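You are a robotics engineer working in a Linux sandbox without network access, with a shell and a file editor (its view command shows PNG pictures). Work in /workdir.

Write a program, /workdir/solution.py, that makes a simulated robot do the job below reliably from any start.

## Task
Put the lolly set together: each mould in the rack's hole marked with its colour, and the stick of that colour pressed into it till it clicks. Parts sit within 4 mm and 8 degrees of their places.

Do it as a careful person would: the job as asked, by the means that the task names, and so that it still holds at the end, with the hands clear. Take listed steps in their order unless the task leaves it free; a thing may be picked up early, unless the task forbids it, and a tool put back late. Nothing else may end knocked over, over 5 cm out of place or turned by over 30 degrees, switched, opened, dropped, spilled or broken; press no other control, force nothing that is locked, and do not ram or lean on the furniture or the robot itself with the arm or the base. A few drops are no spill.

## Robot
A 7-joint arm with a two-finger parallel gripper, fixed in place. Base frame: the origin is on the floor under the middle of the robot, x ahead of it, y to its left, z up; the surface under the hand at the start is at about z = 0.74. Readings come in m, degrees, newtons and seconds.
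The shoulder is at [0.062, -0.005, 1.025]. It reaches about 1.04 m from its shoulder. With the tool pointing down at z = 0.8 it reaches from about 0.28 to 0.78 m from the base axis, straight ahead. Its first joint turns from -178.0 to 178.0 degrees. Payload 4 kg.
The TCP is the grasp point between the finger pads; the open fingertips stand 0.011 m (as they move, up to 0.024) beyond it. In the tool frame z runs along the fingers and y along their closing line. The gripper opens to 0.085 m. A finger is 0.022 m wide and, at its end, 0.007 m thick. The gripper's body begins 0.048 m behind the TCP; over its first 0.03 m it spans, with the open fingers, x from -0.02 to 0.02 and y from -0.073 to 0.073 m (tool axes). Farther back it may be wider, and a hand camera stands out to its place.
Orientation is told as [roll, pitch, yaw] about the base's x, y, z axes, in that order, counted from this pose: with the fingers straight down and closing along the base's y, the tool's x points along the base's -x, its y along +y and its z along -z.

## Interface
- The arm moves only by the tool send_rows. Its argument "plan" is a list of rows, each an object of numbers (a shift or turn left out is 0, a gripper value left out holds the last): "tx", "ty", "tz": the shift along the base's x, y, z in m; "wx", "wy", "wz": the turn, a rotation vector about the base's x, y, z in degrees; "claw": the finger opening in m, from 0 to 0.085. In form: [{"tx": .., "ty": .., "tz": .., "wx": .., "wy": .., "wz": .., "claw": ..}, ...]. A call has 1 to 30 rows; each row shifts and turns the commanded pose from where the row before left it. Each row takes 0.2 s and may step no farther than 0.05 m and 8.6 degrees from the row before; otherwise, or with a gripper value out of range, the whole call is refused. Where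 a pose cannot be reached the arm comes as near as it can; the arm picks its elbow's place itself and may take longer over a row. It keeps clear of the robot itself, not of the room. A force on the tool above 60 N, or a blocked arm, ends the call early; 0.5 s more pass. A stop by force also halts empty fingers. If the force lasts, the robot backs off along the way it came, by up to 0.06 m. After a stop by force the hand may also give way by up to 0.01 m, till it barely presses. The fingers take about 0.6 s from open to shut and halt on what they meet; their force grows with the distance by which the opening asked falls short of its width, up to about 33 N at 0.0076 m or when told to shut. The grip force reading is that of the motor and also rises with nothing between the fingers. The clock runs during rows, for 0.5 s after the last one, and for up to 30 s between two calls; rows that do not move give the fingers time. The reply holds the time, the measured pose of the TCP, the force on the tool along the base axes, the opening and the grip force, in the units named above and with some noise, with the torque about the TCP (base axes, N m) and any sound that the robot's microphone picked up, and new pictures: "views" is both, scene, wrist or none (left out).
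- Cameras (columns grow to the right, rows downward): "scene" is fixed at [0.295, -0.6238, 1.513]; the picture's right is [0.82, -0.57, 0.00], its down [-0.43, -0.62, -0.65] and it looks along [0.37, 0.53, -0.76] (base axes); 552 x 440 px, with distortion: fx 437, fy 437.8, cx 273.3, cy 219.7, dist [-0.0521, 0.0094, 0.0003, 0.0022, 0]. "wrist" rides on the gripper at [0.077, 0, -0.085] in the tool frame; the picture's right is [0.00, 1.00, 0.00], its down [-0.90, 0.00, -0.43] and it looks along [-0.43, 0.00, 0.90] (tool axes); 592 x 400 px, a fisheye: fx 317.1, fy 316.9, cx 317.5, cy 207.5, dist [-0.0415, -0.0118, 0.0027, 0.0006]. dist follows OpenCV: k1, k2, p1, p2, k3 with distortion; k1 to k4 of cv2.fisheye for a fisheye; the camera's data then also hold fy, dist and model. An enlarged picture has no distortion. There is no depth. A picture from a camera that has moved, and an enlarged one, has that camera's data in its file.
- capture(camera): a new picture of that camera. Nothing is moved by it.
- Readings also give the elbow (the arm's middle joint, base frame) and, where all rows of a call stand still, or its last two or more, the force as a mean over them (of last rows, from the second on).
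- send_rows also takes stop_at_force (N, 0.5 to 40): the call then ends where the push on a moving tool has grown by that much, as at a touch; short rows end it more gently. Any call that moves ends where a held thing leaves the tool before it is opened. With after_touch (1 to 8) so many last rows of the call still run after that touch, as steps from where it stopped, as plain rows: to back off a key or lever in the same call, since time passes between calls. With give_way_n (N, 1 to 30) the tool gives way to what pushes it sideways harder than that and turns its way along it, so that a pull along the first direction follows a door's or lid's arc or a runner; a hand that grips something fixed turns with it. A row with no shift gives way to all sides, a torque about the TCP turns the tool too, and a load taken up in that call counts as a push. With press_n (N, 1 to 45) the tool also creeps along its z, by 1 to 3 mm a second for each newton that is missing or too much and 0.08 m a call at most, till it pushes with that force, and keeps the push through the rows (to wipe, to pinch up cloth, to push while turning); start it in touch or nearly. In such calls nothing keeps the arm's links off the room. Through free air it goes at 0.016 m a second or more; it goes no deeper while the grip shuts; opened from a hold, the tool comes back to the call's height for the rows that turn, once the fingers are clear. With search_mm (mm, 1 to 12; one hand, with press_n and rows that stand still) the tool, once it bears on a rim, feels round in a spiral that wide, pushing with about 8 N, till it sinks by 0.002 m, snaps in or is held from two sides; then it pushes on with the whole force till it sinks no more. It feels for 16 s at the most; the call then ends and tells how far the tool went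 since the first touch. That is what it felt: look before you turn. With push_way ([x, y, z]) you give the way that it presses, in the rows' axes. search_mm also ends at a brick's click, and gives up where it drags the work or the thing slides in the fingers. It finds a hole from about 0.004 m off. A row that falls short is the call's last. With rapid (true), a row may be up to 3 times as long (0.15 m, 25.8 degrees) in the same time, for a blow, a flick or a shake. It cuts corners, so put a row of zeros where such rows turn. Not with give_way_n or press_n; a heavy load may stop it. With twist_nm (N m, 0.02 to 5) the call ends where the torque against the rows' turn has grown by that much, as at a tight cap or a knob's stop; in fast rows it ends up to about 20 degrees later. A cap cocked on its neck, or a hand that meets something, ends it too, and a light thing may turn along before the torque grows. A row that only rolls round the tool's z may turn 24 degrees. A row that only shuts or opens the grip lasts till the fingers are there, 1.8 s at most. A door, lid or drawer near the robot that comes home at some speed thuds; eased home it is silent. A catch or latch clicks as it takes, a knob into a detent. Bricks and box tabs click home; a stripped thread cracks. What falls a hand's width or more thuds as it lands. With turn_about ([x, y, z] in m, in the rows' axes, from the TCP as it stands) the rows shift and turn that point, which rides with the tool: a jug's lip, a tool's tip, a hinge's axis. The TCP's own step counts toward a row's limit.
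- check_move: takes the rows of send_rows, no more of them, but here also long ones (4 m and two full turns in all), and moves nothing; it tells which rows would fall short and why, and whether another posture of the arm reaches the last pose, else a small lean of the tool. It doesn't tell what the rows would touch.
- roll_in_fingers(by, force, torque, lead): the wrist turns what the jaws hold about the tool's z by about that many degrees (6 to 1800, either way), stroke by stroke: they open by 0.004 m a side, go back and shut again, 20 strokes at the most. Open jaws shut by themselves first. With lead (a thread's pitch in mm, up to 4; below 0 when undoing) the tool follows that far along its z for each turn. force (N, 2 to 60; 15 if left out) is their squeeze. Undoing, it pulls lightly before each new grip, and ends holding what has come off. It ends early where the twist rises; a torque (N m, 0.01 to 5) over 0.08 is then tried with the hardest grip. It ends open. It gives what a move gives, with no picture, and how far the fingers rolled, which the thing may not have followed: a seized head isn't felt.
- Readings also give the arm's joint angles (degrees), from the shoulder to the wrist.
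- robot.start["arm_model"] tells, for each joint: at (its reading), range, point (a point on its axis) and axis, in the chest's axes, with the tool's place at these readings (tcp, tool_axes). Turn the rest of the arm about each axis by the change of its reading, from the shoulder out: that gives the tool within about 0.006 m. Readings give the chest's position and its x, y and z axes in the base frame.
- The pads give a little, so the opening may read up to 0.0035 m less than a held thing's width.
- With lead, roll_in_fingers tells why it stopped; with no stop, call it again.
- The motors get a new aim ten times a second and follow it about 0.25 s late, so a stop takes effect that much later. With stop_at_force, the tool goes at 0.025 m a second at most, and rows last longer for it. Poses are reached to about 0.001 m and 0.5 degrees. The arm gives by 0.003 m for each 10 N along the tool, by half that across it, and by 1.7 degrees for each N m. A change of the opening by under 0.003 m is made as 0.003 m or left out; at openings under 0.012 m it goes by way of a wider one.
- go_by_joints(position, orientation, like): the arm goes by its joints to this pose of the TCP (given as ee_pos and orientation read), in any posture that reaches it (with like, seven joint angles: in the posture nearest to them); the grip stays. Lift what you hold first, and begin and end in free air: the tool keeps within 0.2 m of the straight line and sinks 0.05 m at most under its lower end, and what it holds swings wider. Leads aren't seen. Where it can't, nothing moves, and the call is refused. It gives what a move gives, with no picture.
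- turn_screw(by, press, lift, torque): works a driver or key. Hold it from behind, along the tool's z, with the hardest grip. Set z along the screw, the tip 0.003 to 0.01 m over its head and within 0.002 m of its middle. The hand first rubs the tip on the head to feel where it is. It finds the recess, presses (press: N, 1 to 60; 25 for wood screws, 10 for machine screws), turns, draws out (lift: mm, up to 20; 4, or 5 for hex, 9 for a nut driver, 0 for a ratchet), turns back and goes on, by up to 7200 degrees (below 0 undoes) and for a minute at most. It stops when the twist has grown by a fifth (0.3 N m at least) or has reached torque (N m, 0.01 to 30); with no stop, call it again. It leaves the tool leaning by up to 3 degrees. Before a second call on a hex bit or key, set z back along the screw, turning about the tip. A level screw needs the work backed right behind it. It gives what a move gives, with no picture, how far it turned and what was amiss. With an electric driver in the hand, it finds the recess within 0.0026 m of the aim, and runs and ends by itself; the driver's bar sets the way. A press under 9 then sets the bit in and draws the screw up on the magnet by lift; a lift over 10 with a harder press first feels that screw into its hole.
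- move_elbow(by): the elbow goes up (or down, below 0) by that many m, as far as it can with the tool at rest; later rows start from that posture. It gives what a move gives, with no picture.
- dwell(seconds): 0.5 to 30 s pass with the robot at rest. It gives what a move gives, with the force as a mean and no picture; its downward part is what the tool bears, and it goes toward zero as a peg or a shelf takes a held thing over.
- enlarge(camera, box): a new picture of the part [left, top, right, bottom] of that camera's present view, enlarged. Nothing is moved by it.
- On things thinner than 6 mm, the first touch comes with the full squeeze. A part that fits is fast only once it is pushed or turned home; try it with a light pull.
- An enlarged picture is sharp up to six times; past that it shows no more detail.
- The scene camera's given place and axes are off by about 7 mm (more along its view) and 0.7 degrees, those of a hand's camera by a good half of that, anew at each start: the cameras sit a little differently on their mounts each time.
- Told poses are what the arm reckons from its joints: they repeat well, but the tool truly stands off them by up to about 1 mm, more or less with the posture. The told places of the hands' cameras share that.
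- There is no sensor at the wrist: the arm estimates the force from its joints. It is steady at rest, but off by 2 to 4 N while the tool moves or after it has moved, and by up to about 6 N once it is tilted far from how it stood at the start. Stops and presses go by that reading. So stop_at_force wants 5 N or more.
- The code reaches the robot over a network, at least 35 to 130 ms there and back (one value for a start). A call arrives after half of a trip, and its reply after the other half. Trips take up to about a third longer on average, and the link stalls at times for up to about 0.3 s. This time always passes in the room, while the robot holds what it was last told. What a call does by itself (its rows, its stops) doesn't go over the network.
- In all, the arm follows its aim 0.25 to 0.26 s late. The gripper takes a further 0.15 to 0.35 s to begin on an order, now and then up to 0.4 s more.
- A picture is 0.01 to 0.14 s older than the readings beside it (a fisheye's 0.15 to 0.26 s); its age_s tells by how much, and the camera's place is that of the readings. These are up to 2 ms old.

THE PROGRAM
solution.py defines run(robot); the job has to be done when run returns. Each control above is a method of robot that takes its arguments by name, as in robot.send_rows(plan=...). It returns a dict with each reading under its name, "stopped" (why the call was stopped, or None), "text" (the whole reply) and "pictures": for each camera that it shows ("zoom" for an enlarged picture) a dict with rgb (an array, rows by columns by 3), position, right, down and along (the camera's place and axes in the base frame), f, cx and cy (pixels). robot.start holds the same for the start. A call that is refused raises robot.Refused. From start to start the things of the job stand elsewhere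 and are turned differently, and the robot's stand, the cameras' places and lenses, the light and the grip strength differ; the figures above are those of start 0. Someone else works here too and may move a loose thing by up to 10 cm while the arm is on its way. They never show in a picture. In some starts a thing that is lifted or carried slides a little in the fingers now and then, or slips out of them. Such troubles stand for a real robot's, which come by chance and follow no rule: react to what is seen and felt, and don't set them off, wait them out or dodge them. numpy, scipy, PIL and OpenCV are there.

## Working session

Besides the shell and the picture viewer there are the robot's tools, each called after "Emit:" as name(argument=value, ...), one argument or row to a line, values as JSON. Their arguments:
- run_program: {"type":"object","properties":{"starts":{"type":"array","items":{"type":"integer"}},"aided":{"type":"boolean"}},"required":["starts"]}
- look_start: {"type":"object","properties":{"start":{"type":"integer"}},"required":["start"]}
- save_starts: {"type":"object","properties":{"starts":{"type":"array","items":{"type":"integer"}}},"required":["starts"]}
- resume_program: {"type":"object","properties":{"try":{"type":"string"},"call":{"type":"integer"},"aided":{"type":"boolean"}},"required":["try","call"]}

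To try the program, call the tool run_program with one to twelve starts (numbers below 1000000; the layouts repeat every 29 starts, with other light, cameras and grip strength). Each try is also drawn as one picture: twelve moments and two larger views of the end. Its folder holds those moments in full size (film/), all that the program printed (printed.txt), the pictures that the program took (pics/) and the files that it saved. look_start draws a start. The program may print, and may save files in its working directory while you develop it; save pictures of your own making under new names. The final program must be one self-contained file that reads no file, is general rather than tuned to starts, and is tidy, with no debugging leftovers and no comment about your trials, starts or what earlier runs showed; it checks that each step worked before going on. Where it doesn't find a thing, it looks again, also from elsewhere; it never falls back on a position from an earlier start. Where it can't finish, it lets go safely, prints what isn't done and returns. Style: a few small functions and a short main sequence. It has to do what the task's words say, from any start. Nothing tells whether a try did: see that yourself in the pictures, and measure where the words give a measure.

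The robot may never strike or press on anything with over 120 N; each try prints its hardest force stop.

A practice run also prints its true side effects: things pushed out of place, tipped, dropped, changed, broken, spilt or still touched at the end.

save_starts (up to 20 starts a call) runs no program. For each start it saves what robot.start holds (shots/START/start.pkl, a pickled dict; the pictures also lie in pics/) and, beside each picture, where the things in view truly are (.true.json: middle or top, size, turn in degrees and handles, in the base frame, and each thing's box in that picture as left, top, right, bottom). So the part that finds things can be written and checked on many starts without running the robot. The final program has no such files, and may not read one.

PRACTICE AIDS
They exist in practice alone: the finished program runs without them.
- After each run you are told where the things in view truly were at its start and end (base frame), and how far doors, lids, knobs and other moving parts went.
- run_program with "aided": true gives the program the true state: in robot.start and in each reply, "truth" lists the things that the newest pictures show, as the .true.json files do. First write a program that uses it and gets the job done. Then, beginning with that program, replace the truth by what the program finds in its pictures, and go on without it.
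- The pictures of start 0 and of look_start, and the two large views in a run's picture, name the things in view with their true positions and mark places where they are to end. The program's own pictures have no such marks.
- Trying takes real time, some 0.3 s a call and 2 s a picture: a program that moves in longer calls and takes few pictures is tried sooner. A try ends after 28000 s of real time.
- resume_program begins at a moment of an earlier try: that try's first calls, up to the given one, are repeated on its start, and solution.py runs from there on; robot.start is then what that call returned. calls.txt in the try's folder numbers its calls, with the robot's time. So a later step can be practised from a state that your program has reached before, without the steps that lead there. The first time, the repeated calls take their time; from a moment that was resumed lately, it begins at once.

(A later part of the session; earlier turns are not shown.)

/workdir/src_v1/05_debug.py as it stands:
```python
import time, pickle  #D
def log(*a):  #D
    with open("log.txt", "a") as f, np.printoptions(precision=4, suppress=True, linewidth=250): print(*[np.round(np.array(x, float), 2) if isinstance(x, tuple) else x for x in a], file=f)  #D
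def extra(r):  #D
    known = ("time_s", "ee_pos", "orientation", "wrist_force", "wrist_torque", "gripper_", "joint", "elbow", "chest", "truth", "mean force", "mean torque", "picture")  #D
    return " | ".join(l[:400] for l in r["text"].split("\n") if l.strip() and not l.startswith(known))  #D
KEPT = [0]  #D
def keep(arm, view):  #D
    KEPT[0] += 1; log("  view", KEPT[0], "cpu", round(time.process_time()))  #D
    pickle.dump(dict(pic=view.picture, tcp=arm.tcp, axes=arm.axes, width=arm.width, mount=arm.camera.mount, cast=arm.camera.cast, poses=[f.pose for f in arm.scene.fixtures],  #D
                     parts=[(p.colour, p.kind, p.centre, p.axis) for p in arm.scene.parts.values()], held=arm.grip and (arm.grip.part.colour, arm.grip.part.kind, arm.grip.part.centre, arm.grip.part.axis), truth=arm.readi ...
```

```bash
cd /workdir && wc -l src/*.py && cat dev/build.sh && ls dev runs | head -150
```

```text
   12 src/05_debug.py
   57 src/10_shapes.py
   30 src/15_hand.py
  106 src/20_views.py
  180 src/30_fixtures.py
   25 src/35_clutter.py
  193 src/40_parts.py
   86 src/50_joints.py
  281 src/60_plans.py
  104 src/70_arm.py
  107 src/80_survey.py
   85 src/85_checks.py
  146 src/90_job.py
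 1412 total
#!/bin/bash
# usage: build.sh [main.py]  (debug build)
cd /workdir; (for f in src/[0-8]*.py ${1:-src/9*.py}; do cat $f; echo; echo; done) > solution.py; python3 -m py_compile solution.py
dev:
a.png
b.png
build.sh
c.png
cases.py
col.py
data.py
dims.py
dims2.py
ev.py
ev.sh
exp1.py
exp2.py
exp3.py
explore_lib.py
gview.py
inhand.py
kin.py
layouts
load.py
m0.png
m12.png
m18.png
m24.png
m6.png
map.py
mock.py
mont.py
moved.py
prof.py
rect.py
rect2.py
rect3.py
t1.py
t10.py
t11.py
t12.py
t13.py
t2.py
t3.py
t4.py
t5.py
t6.py
t7.py
t8.py
t9.py
truth.py
vv.py
win.py
z.py

runs:
002_start1
004_start0
005_start0
006_start0
007_start58
007_start59
007_start60
007_start61
008_start62
008_start63
008_start64
008_start65
008_start66
008_start67
008_start68
008_start69
008_start70
008_start71
008_start72
008_start73
009_start74
009_start75
009_start76
009_start77
009_start78
009_start79
009_start80
009_start81
009_start82
009_start83
009_start84
009_start85
010_start86
011_start0
012_start0
013_start0
014_start116
014_start119
014_start122
014_start136
015_start122
016_start145
016_start146
016_start147
016_start148
016_start150
016_start151
016_start153
016_start155
016_start158
016_start165
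016_start166
016_start172
```

```bash
cd /workdir && cat src/00*.py src/05_debug.py src/10_shapes.py src/15_hand.py src/20_views.py
```

```text
import time, pickle  #D
LIMIT = 950  #D
def log(*a):  #D
    with open("log.txt", "a") as f, np.printoptions(precision=4, suppress=True, linewidth=250): print(*[np.round(np.array(x, float), 2) if isinstance(x, tuple) else x for x in a], file=f)  #D
def extra(r):  #D
    known = ("time_s", "ee_pos", "orientation", "wrist_force", "wrist_torque", "gripper_", "joint", "elbow", "chest", "truth", "mean force", "mean torque", "picture")  #D
    return " | ".join(l[:400] for l in r["text"].split("\n") if l.strip() and not l.startswith(known))  #D
KEPT = [0]  #D
def keep(arm, view):  #D
    KEPT[0] += 1; log("  view", KEPT[0], "cpu", round(time.process_time()))  #D
    pickle.dump(dict(pic=view.picture, tcp=arm.tcp, axes=arm.axes, width=arm.width, mount=arm.camera.mount, cast=arm.camera.cast, poses=[f.pose for f in arm.scene.fixtures],  #D
                     parts=[(p.colour, p.kind, p.centre, p.axis) for p in arm.scene.parts.values()], held=arm.grip and (arm.grip.part.colour, arm.grip.part.kind, arm.grip.part.centre, arm.grip.part.axis), truth=arm.reading.get("truth")), open(f"view{KEPT[0]:03}.pkl", "wb"))  #D
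import re
from collections import Counter, namedtuple
from functools import lru_cache, partial
from itertools import chain, islice, product

import cv2
import numpy as np
from scipy.optimize import least_squares
from scipy.spatial import ConvexHull
from scipy.spatial.transform import Rotation

COLOURS = ("yellow", "green", "orange", "pink", "purple")
UP = np.array([0.0, 0.0, 1.0])
TABLE = 0.74
WOOD = np.array([0.25, -0.35])  # the table's log(red / green) and log(blue / green)


def unit(v):
    return v / np.linalg.norm(v, axis=-1, keepdims=True)


def spin(rotvec):
    return Rotation.from_rotvec(rotvec).as_matrix()


def heading(angle):
    return np.stack([np.cos(angle), np.sin(angle), 0 * np.asarray(angle)], axis=-1)


def across(axis):
    """Two unit vectors at right angles to an axis; the first is level."""
    side = heading(np.arctan2(axis[1], axis[0]) + np.pi / 2)
    return side, np.cross(axis, side)


def outside(gaps):
    """The signed distance from a box-like solid, given the signed distance along each of its axes."""
    return np.sqrt(np.sum(np.maximum(gaps, 0) ** 2, axis=-1)) + np.minimum(gaps.max(-1), 0)


def ring_edges(centre, radius, count, axes=np.eye(3)):
    """Points and tangents round a circle in the plane of the first two axes."""
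    angles = np.arange(count) * 2 * np.pi / count
    return np.hstack([centre + radius * heading(angles) @ axes.T, heading(angles + np.pi / 2) @ axes.T])


def line_edges(corners, step):
    """Points and tangents along the straight lines from corner to corner."""
    rows = []
    for a, b in zip(corners, corners[1:]):
        count = max(2, int(np.linalg.norm(b - a) / step))
        rows += [np.r_[a + t * (b - a), unit(b - a)] for t in (np.arange(count) + 0.5) / count]
    return np.array(rows)


def frame_edges(centre, a, b, step):
    return line_edges(centre + np.array([a + b, a - b, -a - b, b - a, a + b]), step)
def fingertip(opening):
    """How far the fingertips stand beyond the TCP."""
    return np.interp(opening, [0.0, 0.018, 0.045, 0.065, 0.085], [0.0245, 0.0245, 0.0222, 0.018, 0.011])


def balls_along(a, b, radius, spacing):
    count = int(np.linalg.norm(np.subtract(b, a)) / spacing) + 2
    return [[*p, radius] for p in np.linspace(a, b, count)]


@lru_cache
def hand_balls(opening):
    """The hand as balls (x, y, z, radius) in the tool frame."""
    tip, pad = fingertip(opening), opening / 2
    elbow = [np.interp(opening, [0, 0.045, 0.085], v) for v in ([0.057, 0.064, 0.064], [-0.066, -0.078, -0.090])]
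    finger = [[x, pad + y, tip, 0] for x in (-0.011, 0.011) for y in (0, 0.007)]
    for x in (-0.0075, -0.0025, 0.0025, 0.0075):
        finger += balls_along([x, pad + 0.0035, tip - 0.0035], [x, pad + 0.0035, tip - 0.036], 0.0035, 0.006)
    for x in (-0.005, 0.005):
        finger += balls_along([x, pad + 0.009, tip - 0.011], [x, pad + 0.009, tip - 0.036], 0.005, 0.008)
    for x in (-0.007, 0.007):
        finger += balls_along([x, pad + 0.020, tip - 0.049], [x, *elbow], 0.0085, 0.011)
    for x in (-0.013, 0.013):
        finger += balls_along([x, pad + 0.007, tip - 0.045], [x, 0.013, -0.080], 0.0075, 0.011)
    body = [[x, y, -0.061, 0.013] for x in (-0.008, 0.008) for y in (-0.012, 0.012)]
    body += [[0, y, -0.087, 0.028] for y in (-0.017, 0.017)]
    body += balls_along([0, 0, -0.115], [0, 0, -0.31], 0.041, 0.025)
    body += [[0.082, 0, -0.102, 0.023], [0.055, 0, -0.115, 0.014], [-0.042, 0, -0.095, 0.022], [-0.042, 0, -0.113, 0.022]]
    body += balls_along([0.059, -0.03, -0.155], [0.059, 0.03, -0.155], 0.025, 0.02)
    return np.vstack([finger, np.array(finger) * [1, -1, 1, 1], body])
FINGERTIPS = np.array([0.0, 0.022, 0.116])  # in the hand camera's axes


def chroma(rgb):
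    log = np.log(rgb + 4.0)
    return np.stack([log[..., 0] - log[..., 1], log[..., 2] - log[..., 1]], axis=-1)


class Camera:
    """What is learnt of a camera: its shift from its told place, its turn about the fingertips, and its colour cast."""

    def __init__(self, picture):
        self.mount = np.zeros(6)
        rgb = cv2.blur(picture["rgb"].astype(np.float32), (5, 5))
        tints = chroma(rgb[rgb.max(2) > 60])
        tints = tints[tints[:, 0] - tints[:, 1] > 0.3]
        wood = np.median(tints, axis=0)
        for reach in (0.2, 0.1, 0.1):
            wood = np.median(tints[np.linalg.norm(tints - wood, axis=1) < reach], axis=0)
        self.cast = (wood - WOOD).astype(np.float32)


class View:
    """A picture and the geometry of its camera."""

    def __init__(self, picture, camera, hand=None):
        self.picture, self.camera = picture, camera
        self.told_axes = np.column_stack([picture[k] for k in ("right", "down", "along")])
        self.focal = np.array([picture["f"], picture.get("fy", picture["f"])])
        self.middle = np.array([picture["cx"], picture["cy"]])
        self.fisheye = picture.get("model") == "fisheye"
        self.dist = np.array(picture.get("dist", np.zeros(5)), float)
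        self.rgb = cv2.GaussianBlur(picture["rgb"].astype(np.float32), (0, 0), 0.7)
        self.size = np.array(self.rgb.shape[1::-1])
        self.masks = colour_masks(self.rgb, camera.cast)
        self.frame = np.pad(np.ones(self.size[::-1] - 6, np.float32), 3)
        if self.fisheye:
            rows, cols = np.indices(self.frame.shape)
            self.frame[np.hypot(cols - self.middle[0], rows - self.middle[1]) > self.focal[0]] = 0
        self.open = self.frame if hand is None else self.frame * (1 - self.cover(hand))

    def cover(self, balls):
        """An image that is 1 where these balls (x, y, z, radius) appear."""
        origin, axes = self.place()
        image, circle = np.zeros(self.frame.shape, np.uint8), heading(np.arange(12) * np.pi / 6)[:, :2]
        for ball in balls[(balls[:, :3] - origin) @ axes[:, 2] > 0.03]:
            outline = ball[:3] + (ball[3] + 0.0015) * circle @ np.array(across(unit(ball[:3] - origin)))
            cv2.fillConvexPoly(image, np.round(self.project(outline)).astype(np.int32), 1)
        return image.astype(np.float32)

    def place(self):
        mount = self.camera.mount
        axes = self.told_axes @ spin(mount[3:])
        return self.picture["position"] + self.told_axes @ (mount[:3] + FINGERTIPS) - axes @ FINGERTIPS, axes

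    def project(self, points):
        origin, axes = self.place()
        q = (points - origin) @ axes
        rho = np.hypot(q[..., 0], q[..., 1]) + 1e-12
        angle = np.minimum(np.arctan2(rho, q[..., 2]), 1.3)
        k = self.dist
        if self.fisheye:
            t = angle * angle
            xy = q[..., :2] * (angle * (1 + t * (k[0] + t * (k[1] + t * (k[2] + t * k[3])))) / rho)[..., None]
        else:
            t = np.tan(angle) ** 2
            xy = q[..., :2] * (np.tan(angle) * (1 + t * (k[0] + t * k[1])) / rho)[..., None]
        return xy * self.focal + self.middle

    def rays(self, pixels):
        matrix = np.array([[self.focal[0], 0, self.middle[0]], [0, self.focal[1], self.middle[1]], [0, 0, 1]])
        undistort = cv2.fisheye.undistortPoints if self.fisheye else cv2.undistortPoints
        xy = undistort(np.asarray(pixels, float).reshape(-1, 1, 2), matrix, self.dist).reshape(-1, 2)
        return unit(np.c_[xy, np.ones(len(xy))]) @ self.place()[1].T

    def on_level(self, pixels, z):
        origin, rays = self.place()[0], self.rays(pixels)
        return origin + rays * ((z - origin[2]) / np.minimum(rays[:, 2:], -0.05))

    def sample(self, image, pixels):
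        """The image's values at these pixels; zero outside the picture."""
        flat = pixels.reshape(-1, 2).astype(np.float32)
        padded = np.resize(flat, (-(-len(flat) // 1024), 1024, 2))
        values = cv2.remap(image, padded, None, cv2.INTER_LINEAR)
        return values.reshape(-1, *image.shape[2:])[:len(flat)].reshape(*pixels.shape[:-1], *image.shape[2:])


def colour_masks(rgb, cast):
    """For each colour an image that is 1 on that colour, 0 off it and a half on its outline."""
    red, blue = np.moveaxis(chroma(rgb) - cast, -1, 0)
    lit = (rgb.max(2) - 22) / 60
    margins = {
        "yellow": ((-0.84 - blue) / 2.5, red + 0.04, 0.40 - red),
        "green": (-0.05 - red, (-0.42 - blue) / 2),
        "orange": (red - 0.42, (-0.2 - blue) / 2, (red - 0.5 * blue - 0.78) / 1.5),
        "pink": (red - 0.36, blue + 0.17, 0.8 * red - 0.25 - blue, red + blue - 0.27),
        "purple": ((red + blue - 0.37) / 2, blue - 0.8 * red + 0.25, red - 0.12),
    }
    return {c: cv2.morphologyEx(np.clip(0.5 + 3 * np.minimum.reduce([*m, lit]), 0, 1), cv2.MORPH_OPEN, np.ones((3, 3)))
            for c, m in margins.items()}


def blobs(mask, least):
    """The middles of a mask's patches of at least so many pixels."""
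    _, _, stats, middles = cv2.connectedComponentsWithStats((mask > 0.5).astype(np.uint8))
    return middles[1:][stats[1:, cv2.CC_STAT_AREA] >= least]cat: 'src/00*.py': No such file or directory
```

```bash
cd /workdir && cat src/30_fixtures.py src/35_clutter.py src/40_parts.py
```

```text
class Box:
    """A solid box: its middle, its half sizes and its axes as columns."""

    def __init__(self, middle, half, axes=np.eye(3)):
        self.middle, self.half, self.axes = np.array(middle), np.array(half), axes

    def extent(self):
        return self.middle, np.abs(self.axes) @ self.half

    def distance(self, points):
        return outside(np.abs((points - self.middle) @ self.axes) - self.half)

    def hit(self, origin, rays):
        """How far along each ray the box begins; infinite where the ray misses it."""
        start, steps = (origin - self.middle) @ self.axes, rays @ self.axes + 1e-12
        ends = np.stack([(-self.half - start) / steps, (self.half - start) / steps])
        near, far = ends.min(0).max(-1), ends.max(0).min(-1)
        return np.where((near <= far) & (far > 0), near, np.inf)


class Fixture:
    """A thing that stands flat on the table at a pose (x, y, turn). In its own axes it has edges to be seen,
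    solid boxes, holes, and for each colour a printed patch with some points in it."""

    def __init__(self, edges, boxes, holes=None, patches=None, marks=None):
        self.edges, self.own_boxes, self.holes = np.vstack(edges), boxes, holes
        self.own_patches, self.marks, self.pose = patches, marks, None

    def world(self, points, pose=None):
        x, y, turn = self.pose if pose is None else pose
        return points @ spin(turn * UP).T + [x, y, 0]

    def placed(self, box):
        return Box(self.world(box.middle), box.half, spin(self.pose[2] * UP) @ box.axes)

    def boxes(self):
        return [] if self.pose is None else [self.placed(box) for box in self.own_boxes]

    def patches(self, colour):
        return [] if self.pose is None or not self.own_patches else [self.placed(self.own_patches[COLOURS.index(colour)])]


def make_rack():
    x, y = np.eye(3)[:2]
    holes = np.array([[0.066 * i, 0, 0.784] for i in range(-2, 3)])
    labels = holes - 0.031 * y
    edges = [ring_edges(h, 0.01815, 28) for h in holes] + [frame_edges(c, 0.0276 * x, 0.0083 * y, 0.006) for c in labels]
    edges.append(frame_edges(holes[2] - 0.007 * y, 0.172 * x, 0.035 * y, 0.008))
    boxes = [Box([0, -0.007, 0.762], [0.172, 0.035, 0.022]), Box([0, 0, 0.743], [0.172, 0.036, 0.003])]
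    marks = labels[:, None] + np.array([u * x + v * y for u in (-0.024, 0, 0.024) for v in (-0.005, 0.005)])
    return Fixture(edges, boxes, holes, [Box(c, [0.030, 0.0105, 0.0005]) for c in labels], marks)


def make_drainer():
    x, y = np.eye(3)[:2]
    holes = np.array([[0.078 * i, 0, 0.804] for i in range(-2, 3)])
    edges = [ring_edges(h, 0.009, 20) for h in holes] + [frame_edges(holes[2], 0.185 * x, 0.03 * y, 0.008)]
    boxes = [Box([0, 0, 0.800], [0.185, 0.03, 0.004])] + [Box([u, 0, 0.768], [0.005, 0.03, 0.028]) for u in (-0.18, 0.18)]
    return Fixture(edges, boxes, holes)


def make_leaflet():
    axes = spin(np.radians([60, 0, 0]))
    x, y, face = axes.T
    foot = np.array([0, -0.0965, TABLE])
    dots = np.array([foot + (0.102 + 0.0355 * i) * x + 0.067 * y for i in range(-2, 3)])
    edges = [ring_edges(d, 0.0125, 16, axes) for d in dots] + [frame_edges(foot + 0.151 * y, 0.2115 * x, 0.15 * y, 0.01)]
    marks = dots[:, None] + ring_edges(0, 0.008, 6, axes)[:, :3]
    sheet = Box(foot + 0.153 * y, [0.215, 0.155, 0.001], axes)
    return Fixture(edges, [Box(sheet.middle - 0.085 * face, [0.212, 0.153, 0.085], axes)], None, [sheet] * 5, marks)


def make_finger(side):
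    """The outline of an open finger's end as the hand camera sees it, in the tool's axes."""
    lines = [[(11, 49.5, 0), (11, 49.5, 9.5)], [(11, 49, 10), (11, 43.5, 10)], [(9, 42.5, 10), (-9, 42.5, 10)], [(-11, 42.5, 8), (-11, 42.5, -20)]]
    finger = Fixture([line_edges(0.001 * np.array(line) * [1, side, 1], 0.0008) for line in lines], [])
    finger.pose = np.zeros(3)
    return finger


def find_by_marks(fixture, views):
    """The pose at which the fixture's five coloured marks fall best on their colours, and the share that do."""
    turns = np.radians(np.arange(0, 360, 2.0))
    turned = np.einsum("tij,cmj->tcmi", spin(turns[:, None] * UP), fixture.marks)
    best, most = None, 0.0
    for view in views:
        for i, colour in enumerate(COLOURS):
            seen = blobs(cv2.dilate(view.masks[colour], np.ones((3, 3))), 20)
            for spot in view.on_level(seen, fixture.marks[i, :, 2].mean()) if len(seen) else []:
                origins = (spot - turned[:, i].mean(1)) * [1, 1, 0]
                pixels = view.project(origins[:, None, None] + turned)
                share = np.mean([view.sample(view.masks[c], pixels[:, k]).mean(1) for k, c in enumerate(COLOURS)], 0)
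                if share.max() > most:
                    most, best = share.max(), np.r_[origins[share.argmax(), :2], turns[share.argmax()]]
    return best, most


def find_by_edges(fixture, views, middle, cell=0.002, half=220):
    """The pose near `middle` at which the edges seen at the height of the fixture's top match its own best."""
    steps = np.arange(-half, half + 1) * cell
    grid = np.stack([*np.meshgrid(steps + middle[0], steps + middle[1]), np.full((len(steps),) * 2, fixture.edges[0, 2])], -1)
    field, count = np.zeros((*grid.shape[:2], 2), np.float32), np.full(grid.shape[:2], 1.0, np.float32)
    for view in views:
        pixels = view.project(grid)
        usable = cv2.erode(view.sample(view.open, pixels), np.ones((5, 5)))
        top = np.log(view.sample(view.rgb, pixels).sum(2) + 30)
        slope = cv2.Sobel(top, -1, 1, 0) + 1j * cv2.Sobel(top, -1, 0, 1)
        doubled = usable * slope ** 2 / (np.abs(slope) ** 2 + 0.15 ** 2)
        field += np.dstack([doubled.real, doubled.imag])
        count += usable
    field = cv2.GaussianBlur(field / count[..., None], (0, 0), 0.8)
    best, most, reach = None, -np.inf, int(np.abs(fixture.edges[:, :2]).max() / cell) + 6
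    for turn in np.radians(np.arange(0, 180, 1.5)):
        cells = np.round(fixture.world(fixture.edges[:, :3], (0, 0, turn))[:, :2] / cell).astype(int) + reach
        angle = 2 * (np.arctan2(fixture.edges[:, 4], fixture.edges[:, 3]) + turn) + np.pi
        pattern = np.zeros((2 * reach + 1, 2 * reach + 1, 2), np.float32)
        pattern[cells[:, 1], cells[:, 0]] = np.c_[np.cos(angle), np.sin(angle)] / len(cells)
        _, score, _, (col, row) = cv2.minMaxLoc(cv2.matchTemplate(field, pattern, cv2.TM_CCORR))
        if score > most:
            most, best = score, np.r_[grid[row + reach, col + reach, :2], turn]
    return best, most


def match_edges(fixture, view, reach):
    """Pair the fixture's edge points with edges in the picture, which may lie up to `reach` m off as a whole."""
    points = fixture.world(fixture.edges[:, :3])
    tangents = fixture.edges[:, 3:] @ spin(fixture.pose[2] * UP).T
    pixels = view.project(points)
    normals = unit(view.project(points + 1e-4 * tangents) - pixels + 1e-12) @ [[0, 1], [-1, 0]]
    keep = view.sample(view.open, pixels) > 0.99
    if keep.sum() < 30:
        return None
    pixels, normals = pixels[keep], normals[keep]
    scale = view.focal[0] / np.linalg.norm(points[keep] - view.place()[0], axis=1).mean()

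    def contrast(at):
        return np.linalg.norm(view.sample(view.rgb, at + 0.7 * normals) - view.sample(view.rgb, at - 0.7 * normals), axis=-1)

    line = np.arange(-reach, reach + 1e-9, 0.001) * scale
    shifts = np.stack(np.meshgrid(line, line), -1).reshape(-1, 1, 2)
    pixels = pixels + shifts[np.sqrt(np.minimum(contrast(pixels + shifts), 40)).sum(1).argmax()]
    offsets = np.linspace(-1, 1, 25) * max(2.0, 0.0015 * scale)
    profile = contrast(pixels + offsets[:, None, None] * normals)
    peak = profile.argmax(0)
    good = (profile.max(0) > 7) & (peak > 0) & (peak < len(offsets) - 1)
    found = pixels + offsets[peak, None] * normals
    return view, np.flatnonzero(keep)[good], found[good], normals[good] / scale, keep.sum()


def fit_fixtures(fixtures, views, reaches=(0.008, 0.003, 0.001), poses=True, shift=False, turn=False):
    """Refine the fixtures' poses, the camera's shift or its turn. Gives each fixture's share of edges met."""
    camera = views[0].camera
    free = np.repeat([poses] * len(fixtures) + [shift, turn], 3)

    def misses(step):
        x = start.copy()
        x[free] += step
        for fixture, pose in zip(fixtures, x.reshape(-1, 3)):
            fixture.pose = pose
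        camera.mount = x[-6:]
        return [np.sum((view.project(fixtures[i].world(fixtures[i].edges[which, :3])) - found) * normals, 1)
                for i, (view, which, found, normals, _) in pairs]

    for reach in reaches:
        pairs = [(i, m) for i, f in enumerate(fixtures) for v in views if (m := match_edges(f, v, reach))]
        start = np.concatenate([f.pose for f in fixtures] + [camera.mount])
        left = misses(least_squares(lambda step: np.concatenate(misses(step) + [0.02 * step]), np.zeros(free.sum()),
                                    loss="cauchy" if reach < 0.005 else "soft_l1", f_scale=0.0005, x_scale=0.001, max_nfev=20).x)
    met = np.zeros((len(fixtures), 2))
    for (i, pair), miss in zip(pairs, left):
        met[i] += np.sum(np.abs(miss) < 0.0008), pair[-1]
    return met[:, 0] / np.maximum(met[:, 1], 1)


def fit_fingers(views, tcp, axes):
    """Find the hand camera's shift from the open fingers. The last view was taken with the tool at this pose."""
    last = views[-1].picture
    picture = {**last, **{k: np.dot(last[k], axes) for k in ("right", "down", "along")},
               "position": (last["position"] - tcp) @ axes, "rgb": np.mean([v.picture["rgb"] for v in views], axis=0)}
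    return fit_fixtures([make_finger(-1), make_finger(1)], [View(picture, views[-1].camera)], (0.012, 0.005, 0.002, 0.001), poses=False, shift=True)
class Clutter:
    """Whatever else covers the table's wood, taken as a low solid."""

    CELL, HEIGHT = 0.004, TABLE + 0.035

    def __init__(self, views, known):
        line = np.arange(-1, 1, self.CELL)
        grid = np.stack([*np.meshgrid(line, line, indexing="ij"), np.full((len(line),) * 2, self.HEIGHT - 0.008)], -1)
        wood, other = np.zeros((2, *grid.shape[:2]), bool)
        for view in views:
            pixels = view.project(grid)
            rgb = view.sample(view.rgb, pixels)
            seen = (view.sample(view.open, pixels) > 0.99) & (rgb.max(-1) > 40)
            warm = (chroma(rgb) - view.camera.cast) @ WOOD > 0.4 * WOOD @ WOOD
            wood, other = wood | seen & warm, other | seen & ~warm
        covered = other & ~wood & (np.min([solid.distance(grid) for solid in known], axis=0) > 0.02)
        covered = cv2.morphologyEx(covered.astype(np.uint8), cv2.MORPH_OPEN, np.ones((9, 9)))
        self.gaps = self.CELL * cv2.distanceTransform(1 - covered, cv2.DIST_L2, 5)

    def extent(self):
        return TABLE * UP, np.array([0.9, 0.9, self.HEIGHT - TABLE])

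    def distance(self, points):
        i, j = np.moveaxis(np.clip(np.round((points[..., :2] + 1) / self.CELL).astype(int), 0, len(self.gaps) - 1), -1, 0)
        return np.hypot(self.gaps[i, j], np.maximum(points[..., 2] - self.HEIGHT, 0))
# Convex pieces as (place along the axis, radius). The axis points the way that is down in the finished set.
PROFILES = {
    "mould": [[(-0.039, 0.0197), (0.037, 0.0143), (0.039, 0.0123)]],
    "stick": [[(-0.049, 0.006), (-0.047, 0.0082), (-0.0137, 0.0082)], [(-0.0137, 0.0235), (-0.0104, 0.0235)],
              [(-0.0104, 0.0165), (-0.0065, 0.0165), (-0.0035, 0.015)], [(-0.0035, 0.004), (0.045, 0.004), (0.049, 0.002)]],
}

SEAT = {"mould": 0.785, "stick": 0.8145}  # heights of the parts' middles in the finished set
SLOPE = {"mould": -0.071, "stick": 0.466}  # of the axis of a part that lies on the table


class Part:
    """A mould or a stick at one pose."""

    def __init__(self, colour, kind, centre, axis):
        self.colour, self.kind, self.centre, self.axis = colour, kind, np.array(centre, float), unit(np.array(axis, float))
        self.name = f"{colour} {kind}"

    def at(self, centre, axis):
        return Part(self.colour, self.kind, centre, axis)

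    def rings(self, count=32):
        """For each convex piece, the points on its circles."""
        circle = heading(np.arange(count) * 2 * np.pi / count)[:, :2] @ np.array(across(self.axis))
        return [np.vstack([self.centre + s * self.axis + r * circle for s, r in piece]) for piece in PROFILES[self.kind]]

    def extent(self):
        return self.centre, np.full(3, 0.05)

    def distance(self, points):
        along = (points - self.centre) @ self.axis
        off = np.sqrt(np.maximum(np.sum((points - self.centre) ** 2, axis=-1) - along ** 2, 0))
        return np.min([outside(np.stack([np.maximum(s[0] - along, along - s[-1]), off - np.interp(along, s, r)], -1))
                       for s, r in (np.transpose(piece) for piece in PROFILES[self.kind])], axis=0)

    def moved(self, shift, turn):
        return self.at(shift + turn @ self.centre, turn @ self.axis)

    def near(self, other, distance, degrees):
        return np.linalg.norm(self.centre - other.centre) < distance and self.axis @ other.axis > np.cos(np.radians(degrees))

    def resting(self):
        """The same, raised or lowered till it touches the table."""
        return self.at(self.centre + (TABLE - np.vstack(self.rings())[:, 2].min()) * UP, self.axis)


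class Window:
    """The square of a view round a point, redrawn in cells of one size: where it shows a colour, and where that
    tells something about a part there."""

    def __init__(self, view, middle, colour, fixtures, twin=None, cell=0.001, reach=0.07):
        self.origin, self.cell, self.half = view.place()[0], cell, int(reach / cell)
        self.range = np.linalg.norm(middle - self.origin)
        self.axes = np.column_stack([*across(unit(middle - self.origin)), unit(middle - self.origin)])
        steps = np.arange(-self.half, self.half + 1) * cell
        grid = middle + np.stack(np.meshgrid(steps, steps), -1) @ self.axes[:, :2].T
        pixels, rays = view.project(grid), unit(grid - self.origin)
        gloss = cv2.getStructuringElement(cv2.MORPH_ELLIPSE, (2 * round(0.003 / cell) + 1,) * 2)
        self.seen = cv2.morphologyEx(np.clip(3 * view.sample(view.masks[colour], pixels) - 1, 0, 1), cv2.MORPH_CLOSE, gloss)
        hidden = np.any([view.sample(view.open, pixels) < 0.5, view.sample(view.rgb, pixels).max(-1) < 30]
                        + [view.sample(view.masks[c], pixels) > 0.5 for c in COLOURS if c != colour]
                        + [box.hit(self.origin, rays) < self.range for f in fixtures for box in f.boxes()], axis=0)
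        shared = self.draw(twin) > 0 if twin else np.zeros_like(hidden)
        for patch in (p for f in fixtures for p in f.patches(colour)):
            shared |= np.isfinite(patch.hit(self.origin, rays))
        hidden, shared = (cv2.dilate(m.astype(np.float32), np.ones((2 * round(0.002 / cell) + 1,) * 2)) for m in (hidden, shared))
        self.weight = view.sample(view.frame, pixels) * (1 - self.seen * shared) * (1 - (1 - self.seen) * hidden)
        self.sharpness = min(1.0, view.focal[0] / self.range / 1500)

    def cells(self, points):
        q = (points - self.origin) @ self.axes
        return q[..., :2] / np.maximum(q[..., 2:], 0.01) * (self.range / self.cell) + self.half

    def draw(self, part, fine=4):
        size = 2 * self.half + 1
        image = np.zeros((size * fine, size * fine), np.uint8)
        for ring in part.rings():
            corners = np.round(((self.cells(ring) + 0.5) * fine - 0.5) * 16).astype(np.int32)
            cv2.fillConvexPoly(image, cv2.convexHull(corners), 255, shift=4)
        return cv2.resize(image, (size, size), interpolation=cv2.INTER_AREA).astype(np.float32) / 255


def windows_on(views, middle, colour, fixtures, twin=None, most=5, **sizes):
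    """Windows on a point from the nearest views that have it in sight."""
    around = middle + 0.025 * np.vstack([np.eye(3), -np.eye(3)])
    worth = [v.sample(v.open, v.project(around)).mean() * v.focal[0] / np.linalg.norm(middle - v.place()[0]) for v in views]
    return [Window(views[i], middle, colour, fixtures, twin, **sizes) for i in np.argsort(worth)[::-1][:most] if worth[i] > 200]


def agreement(part, windows):
    """How well the part's outline matches its colour in the windows (0 to 1), and how much of it they could show."""
    both = either = shown = 0.0
    for window in windows:
        drawn = window.draw(part)
        near = cv2.dilate(drawn, np.ones((2 * round(0.006 / window.cell) + 1,) * 2))
        both += np.sum(window.weight * np.minimum(drawn, window.seen))
        either += np.sum(window.weight * np.maximum(drawn, window.seen * near))
        shown += np.sum(window.weight * drawn) / max(drawn.sum(), 1)
    return both / max(either, 1), shown


def refine(part, windows, shift_doubt, turn_doubt, axes=np.eye(3), steps=8):
    """Fit a part's outline to the windows. The doubts tell how far it may be expected off, along and about `axes`."""
    basis = np.zeros((6, 5))
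    basis[:3, :3], basis[3:, 3:] = 0.001 * np.eye(3), 0.025 * np.column_stack(across(part.axis))
    prior = np.vstack([axes.T @ basis[:3] / np.c_[shift_doubt], axes.T @ basis[3:] / np.radians(np.c_[turn_doubt])])

    def posed(x):
        return part.at(part.centre + basis[:3] @ x, spin(basis[3:] @ x) @ part.axis)

    def misses(x, blur):
        trial = posed(x)
        images = [w.sharpness * cv2.GaussianBlur(w.weight * (w.draw(trial) - w.seen), (0, 0), blur)[::2, ::2] for w in windows]
        return np.concatenate([image.ravel() for image in images] + [prior @ x])

    x = np.zeros(5)
    for blur in np.linspace(3, 1.3, steps):
        miss = misses(x, blur)
        slopes = np.column_stack([(misses(x + 0.3 * blur * e, blur) - misses(x - 0.3 * blur * e, blur)) / (0.6 * blur) for e in np.eye(5)])
        x -= np.clip(np.linalg.solve(slopes.T @ slopes + 0.02 * np.eye(5), slopes.T @ miss), -2 * blur, 2 * blur)
    return posed(x)


def attitudes(colour, spot, stands):
    """The ways in which a part may stand or lie near a spot: on the table, or on or in what stands there."""
    def rested(kind, axis):
        return Part(colour, kind, spot, axis).resting()

    ways = [rested("mould", -UP)]
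    for level in heading(np.radians(np.arange(0, 360, 15))):
        ways += [rested("stick", level + slope * UP) for slope in (SLOPE["stick"], 0.1, -0.38)] + [rested("mould", level + SLOPE["mould"] * UP)]
    tops = [f.holes[0, 2] for f in stands if f.pose is not None and f.boxes()[0].distance(spot) < 0.05]
    if tops:
        ways += [way.at(way.centre + (top - TABLE) * UP, way.axis) for top in tops for way in ways]
        ways += [Part(colour, kind, [*spot[:2], z], -UP) for kind, z in (*SEAT.items(), ("stick", 0.801), ("stick", 0.82))]
    return ways


def search(ways, spot, windows):
    """For each kind, the pose near a spot that explains most of the colour in the windows, with that gain."""
    line = np.arange(-0.04, 0.0401, 0.002)
    shifts = np.stack([*np.meshgrid(line, line), np.zeros((len(line),) * 2)], -1)
    gains = [np.pad(w.weight * (2 * w.seen - 1), 24) for w in windows]
    moves = [(w.cells(spot + shifts) - w.half + 24).astype(np.float32) for w in windows]
    best = {}
    for part in ways:
        gain = sum(cv2.remap(cv2.matchTemplate(g, w.draw(part, 2), cv2.TM_CCORR), m, None, cv2.INTER_LINEAR)
                   for w, g, m in zip(windows, gains, moves))
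        if gain.max() > best.get(part.kind, (0,))[0]:
            best[part.kind] = gain.max(), part.at(part.centre + shifts.reshape(-1, 3)[gain.argmax()], part.axis)
    return sorted(best.values(), key=lambda pair: -pair[0])


def settle(part, windows):
    """Refine a part that is at rest. One that is close to resting freely on the table is taken to do so."""
    tilt = 1.5 if part.kind == "mould" else 6.0
    part = refine(part, windows, [0.02, 0.02, 0.0015], [tilt, tilt, 30])
    for axis in (-UP, unit(part.axis * [1, 1, 0] + 1e-9) + SLOPE[part.kind] * UP):
        if part.near(free := part.at(part.centre, axis).resting(), 0.0025, 4):
            part = free
    part.match, part.shown = agreement(part, windows)
    return part


def colour_spots(colour, views, fixtures):
    """The places above the table where the views show a colour that no print explains, the most seen first."""
    spots = []
    for view in views:
        seen = blobs(view.masks[colour] * view.open, 25)
        if len(seen):
            origin, rays = view.place()[0], view.rays(seen)
            printed = np.any([np.isfinite(p.hit(origin, rays)) for f in fixtures for p in f.patches(colour)], axis=0)
            spots += [s for s in view.on_level(seen, 0.772)[~printed] if np.hypot(*s[:2]) < 1.15 and np.linalg.norm(s - origin) < 0.8]
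    spots, middles = np.reshape(spots, (-1, 3)), []
    while len(spots):
        near = np.linalg.norm(spots[:, None] - spots, axis=-1) < 0.025
        middles.append(spots[near[near.sum(1).argmax()]].mean(0))
        spots = spots[np.linalg.norm(spots - middles[-1], axis=1) > 0.03]
    return middles


def find_parts(scene, colour, views, kinds, twin=None):
    """Those of the wanted kinds of one colour that the views show. `twin` is the other part of it, if known."""
    best = None
    for spot in colour_spots(colour, views, scene.fixtures)[:8]:
        windows = windows_on(views, spot, colour, scene.fixtures, twin, cell=0.002, reach=0.1)
        for gain, part in search(attitudes(colour, spot, scene.stands), spot, windows)[:1] if windows else []:
            if part.kind in kinds and (best is None or gain > best[0]):
                best = gain, part
    if best is None:
        return []
    part = settle(best[1], windows_on(views, best[1].centre, colour, scene.stands, twin))
    return [part] + (find_parts(scene, colour, views, [k for k in kinds if k != part.kind], part) if len(kinds) > 1 else [])
```

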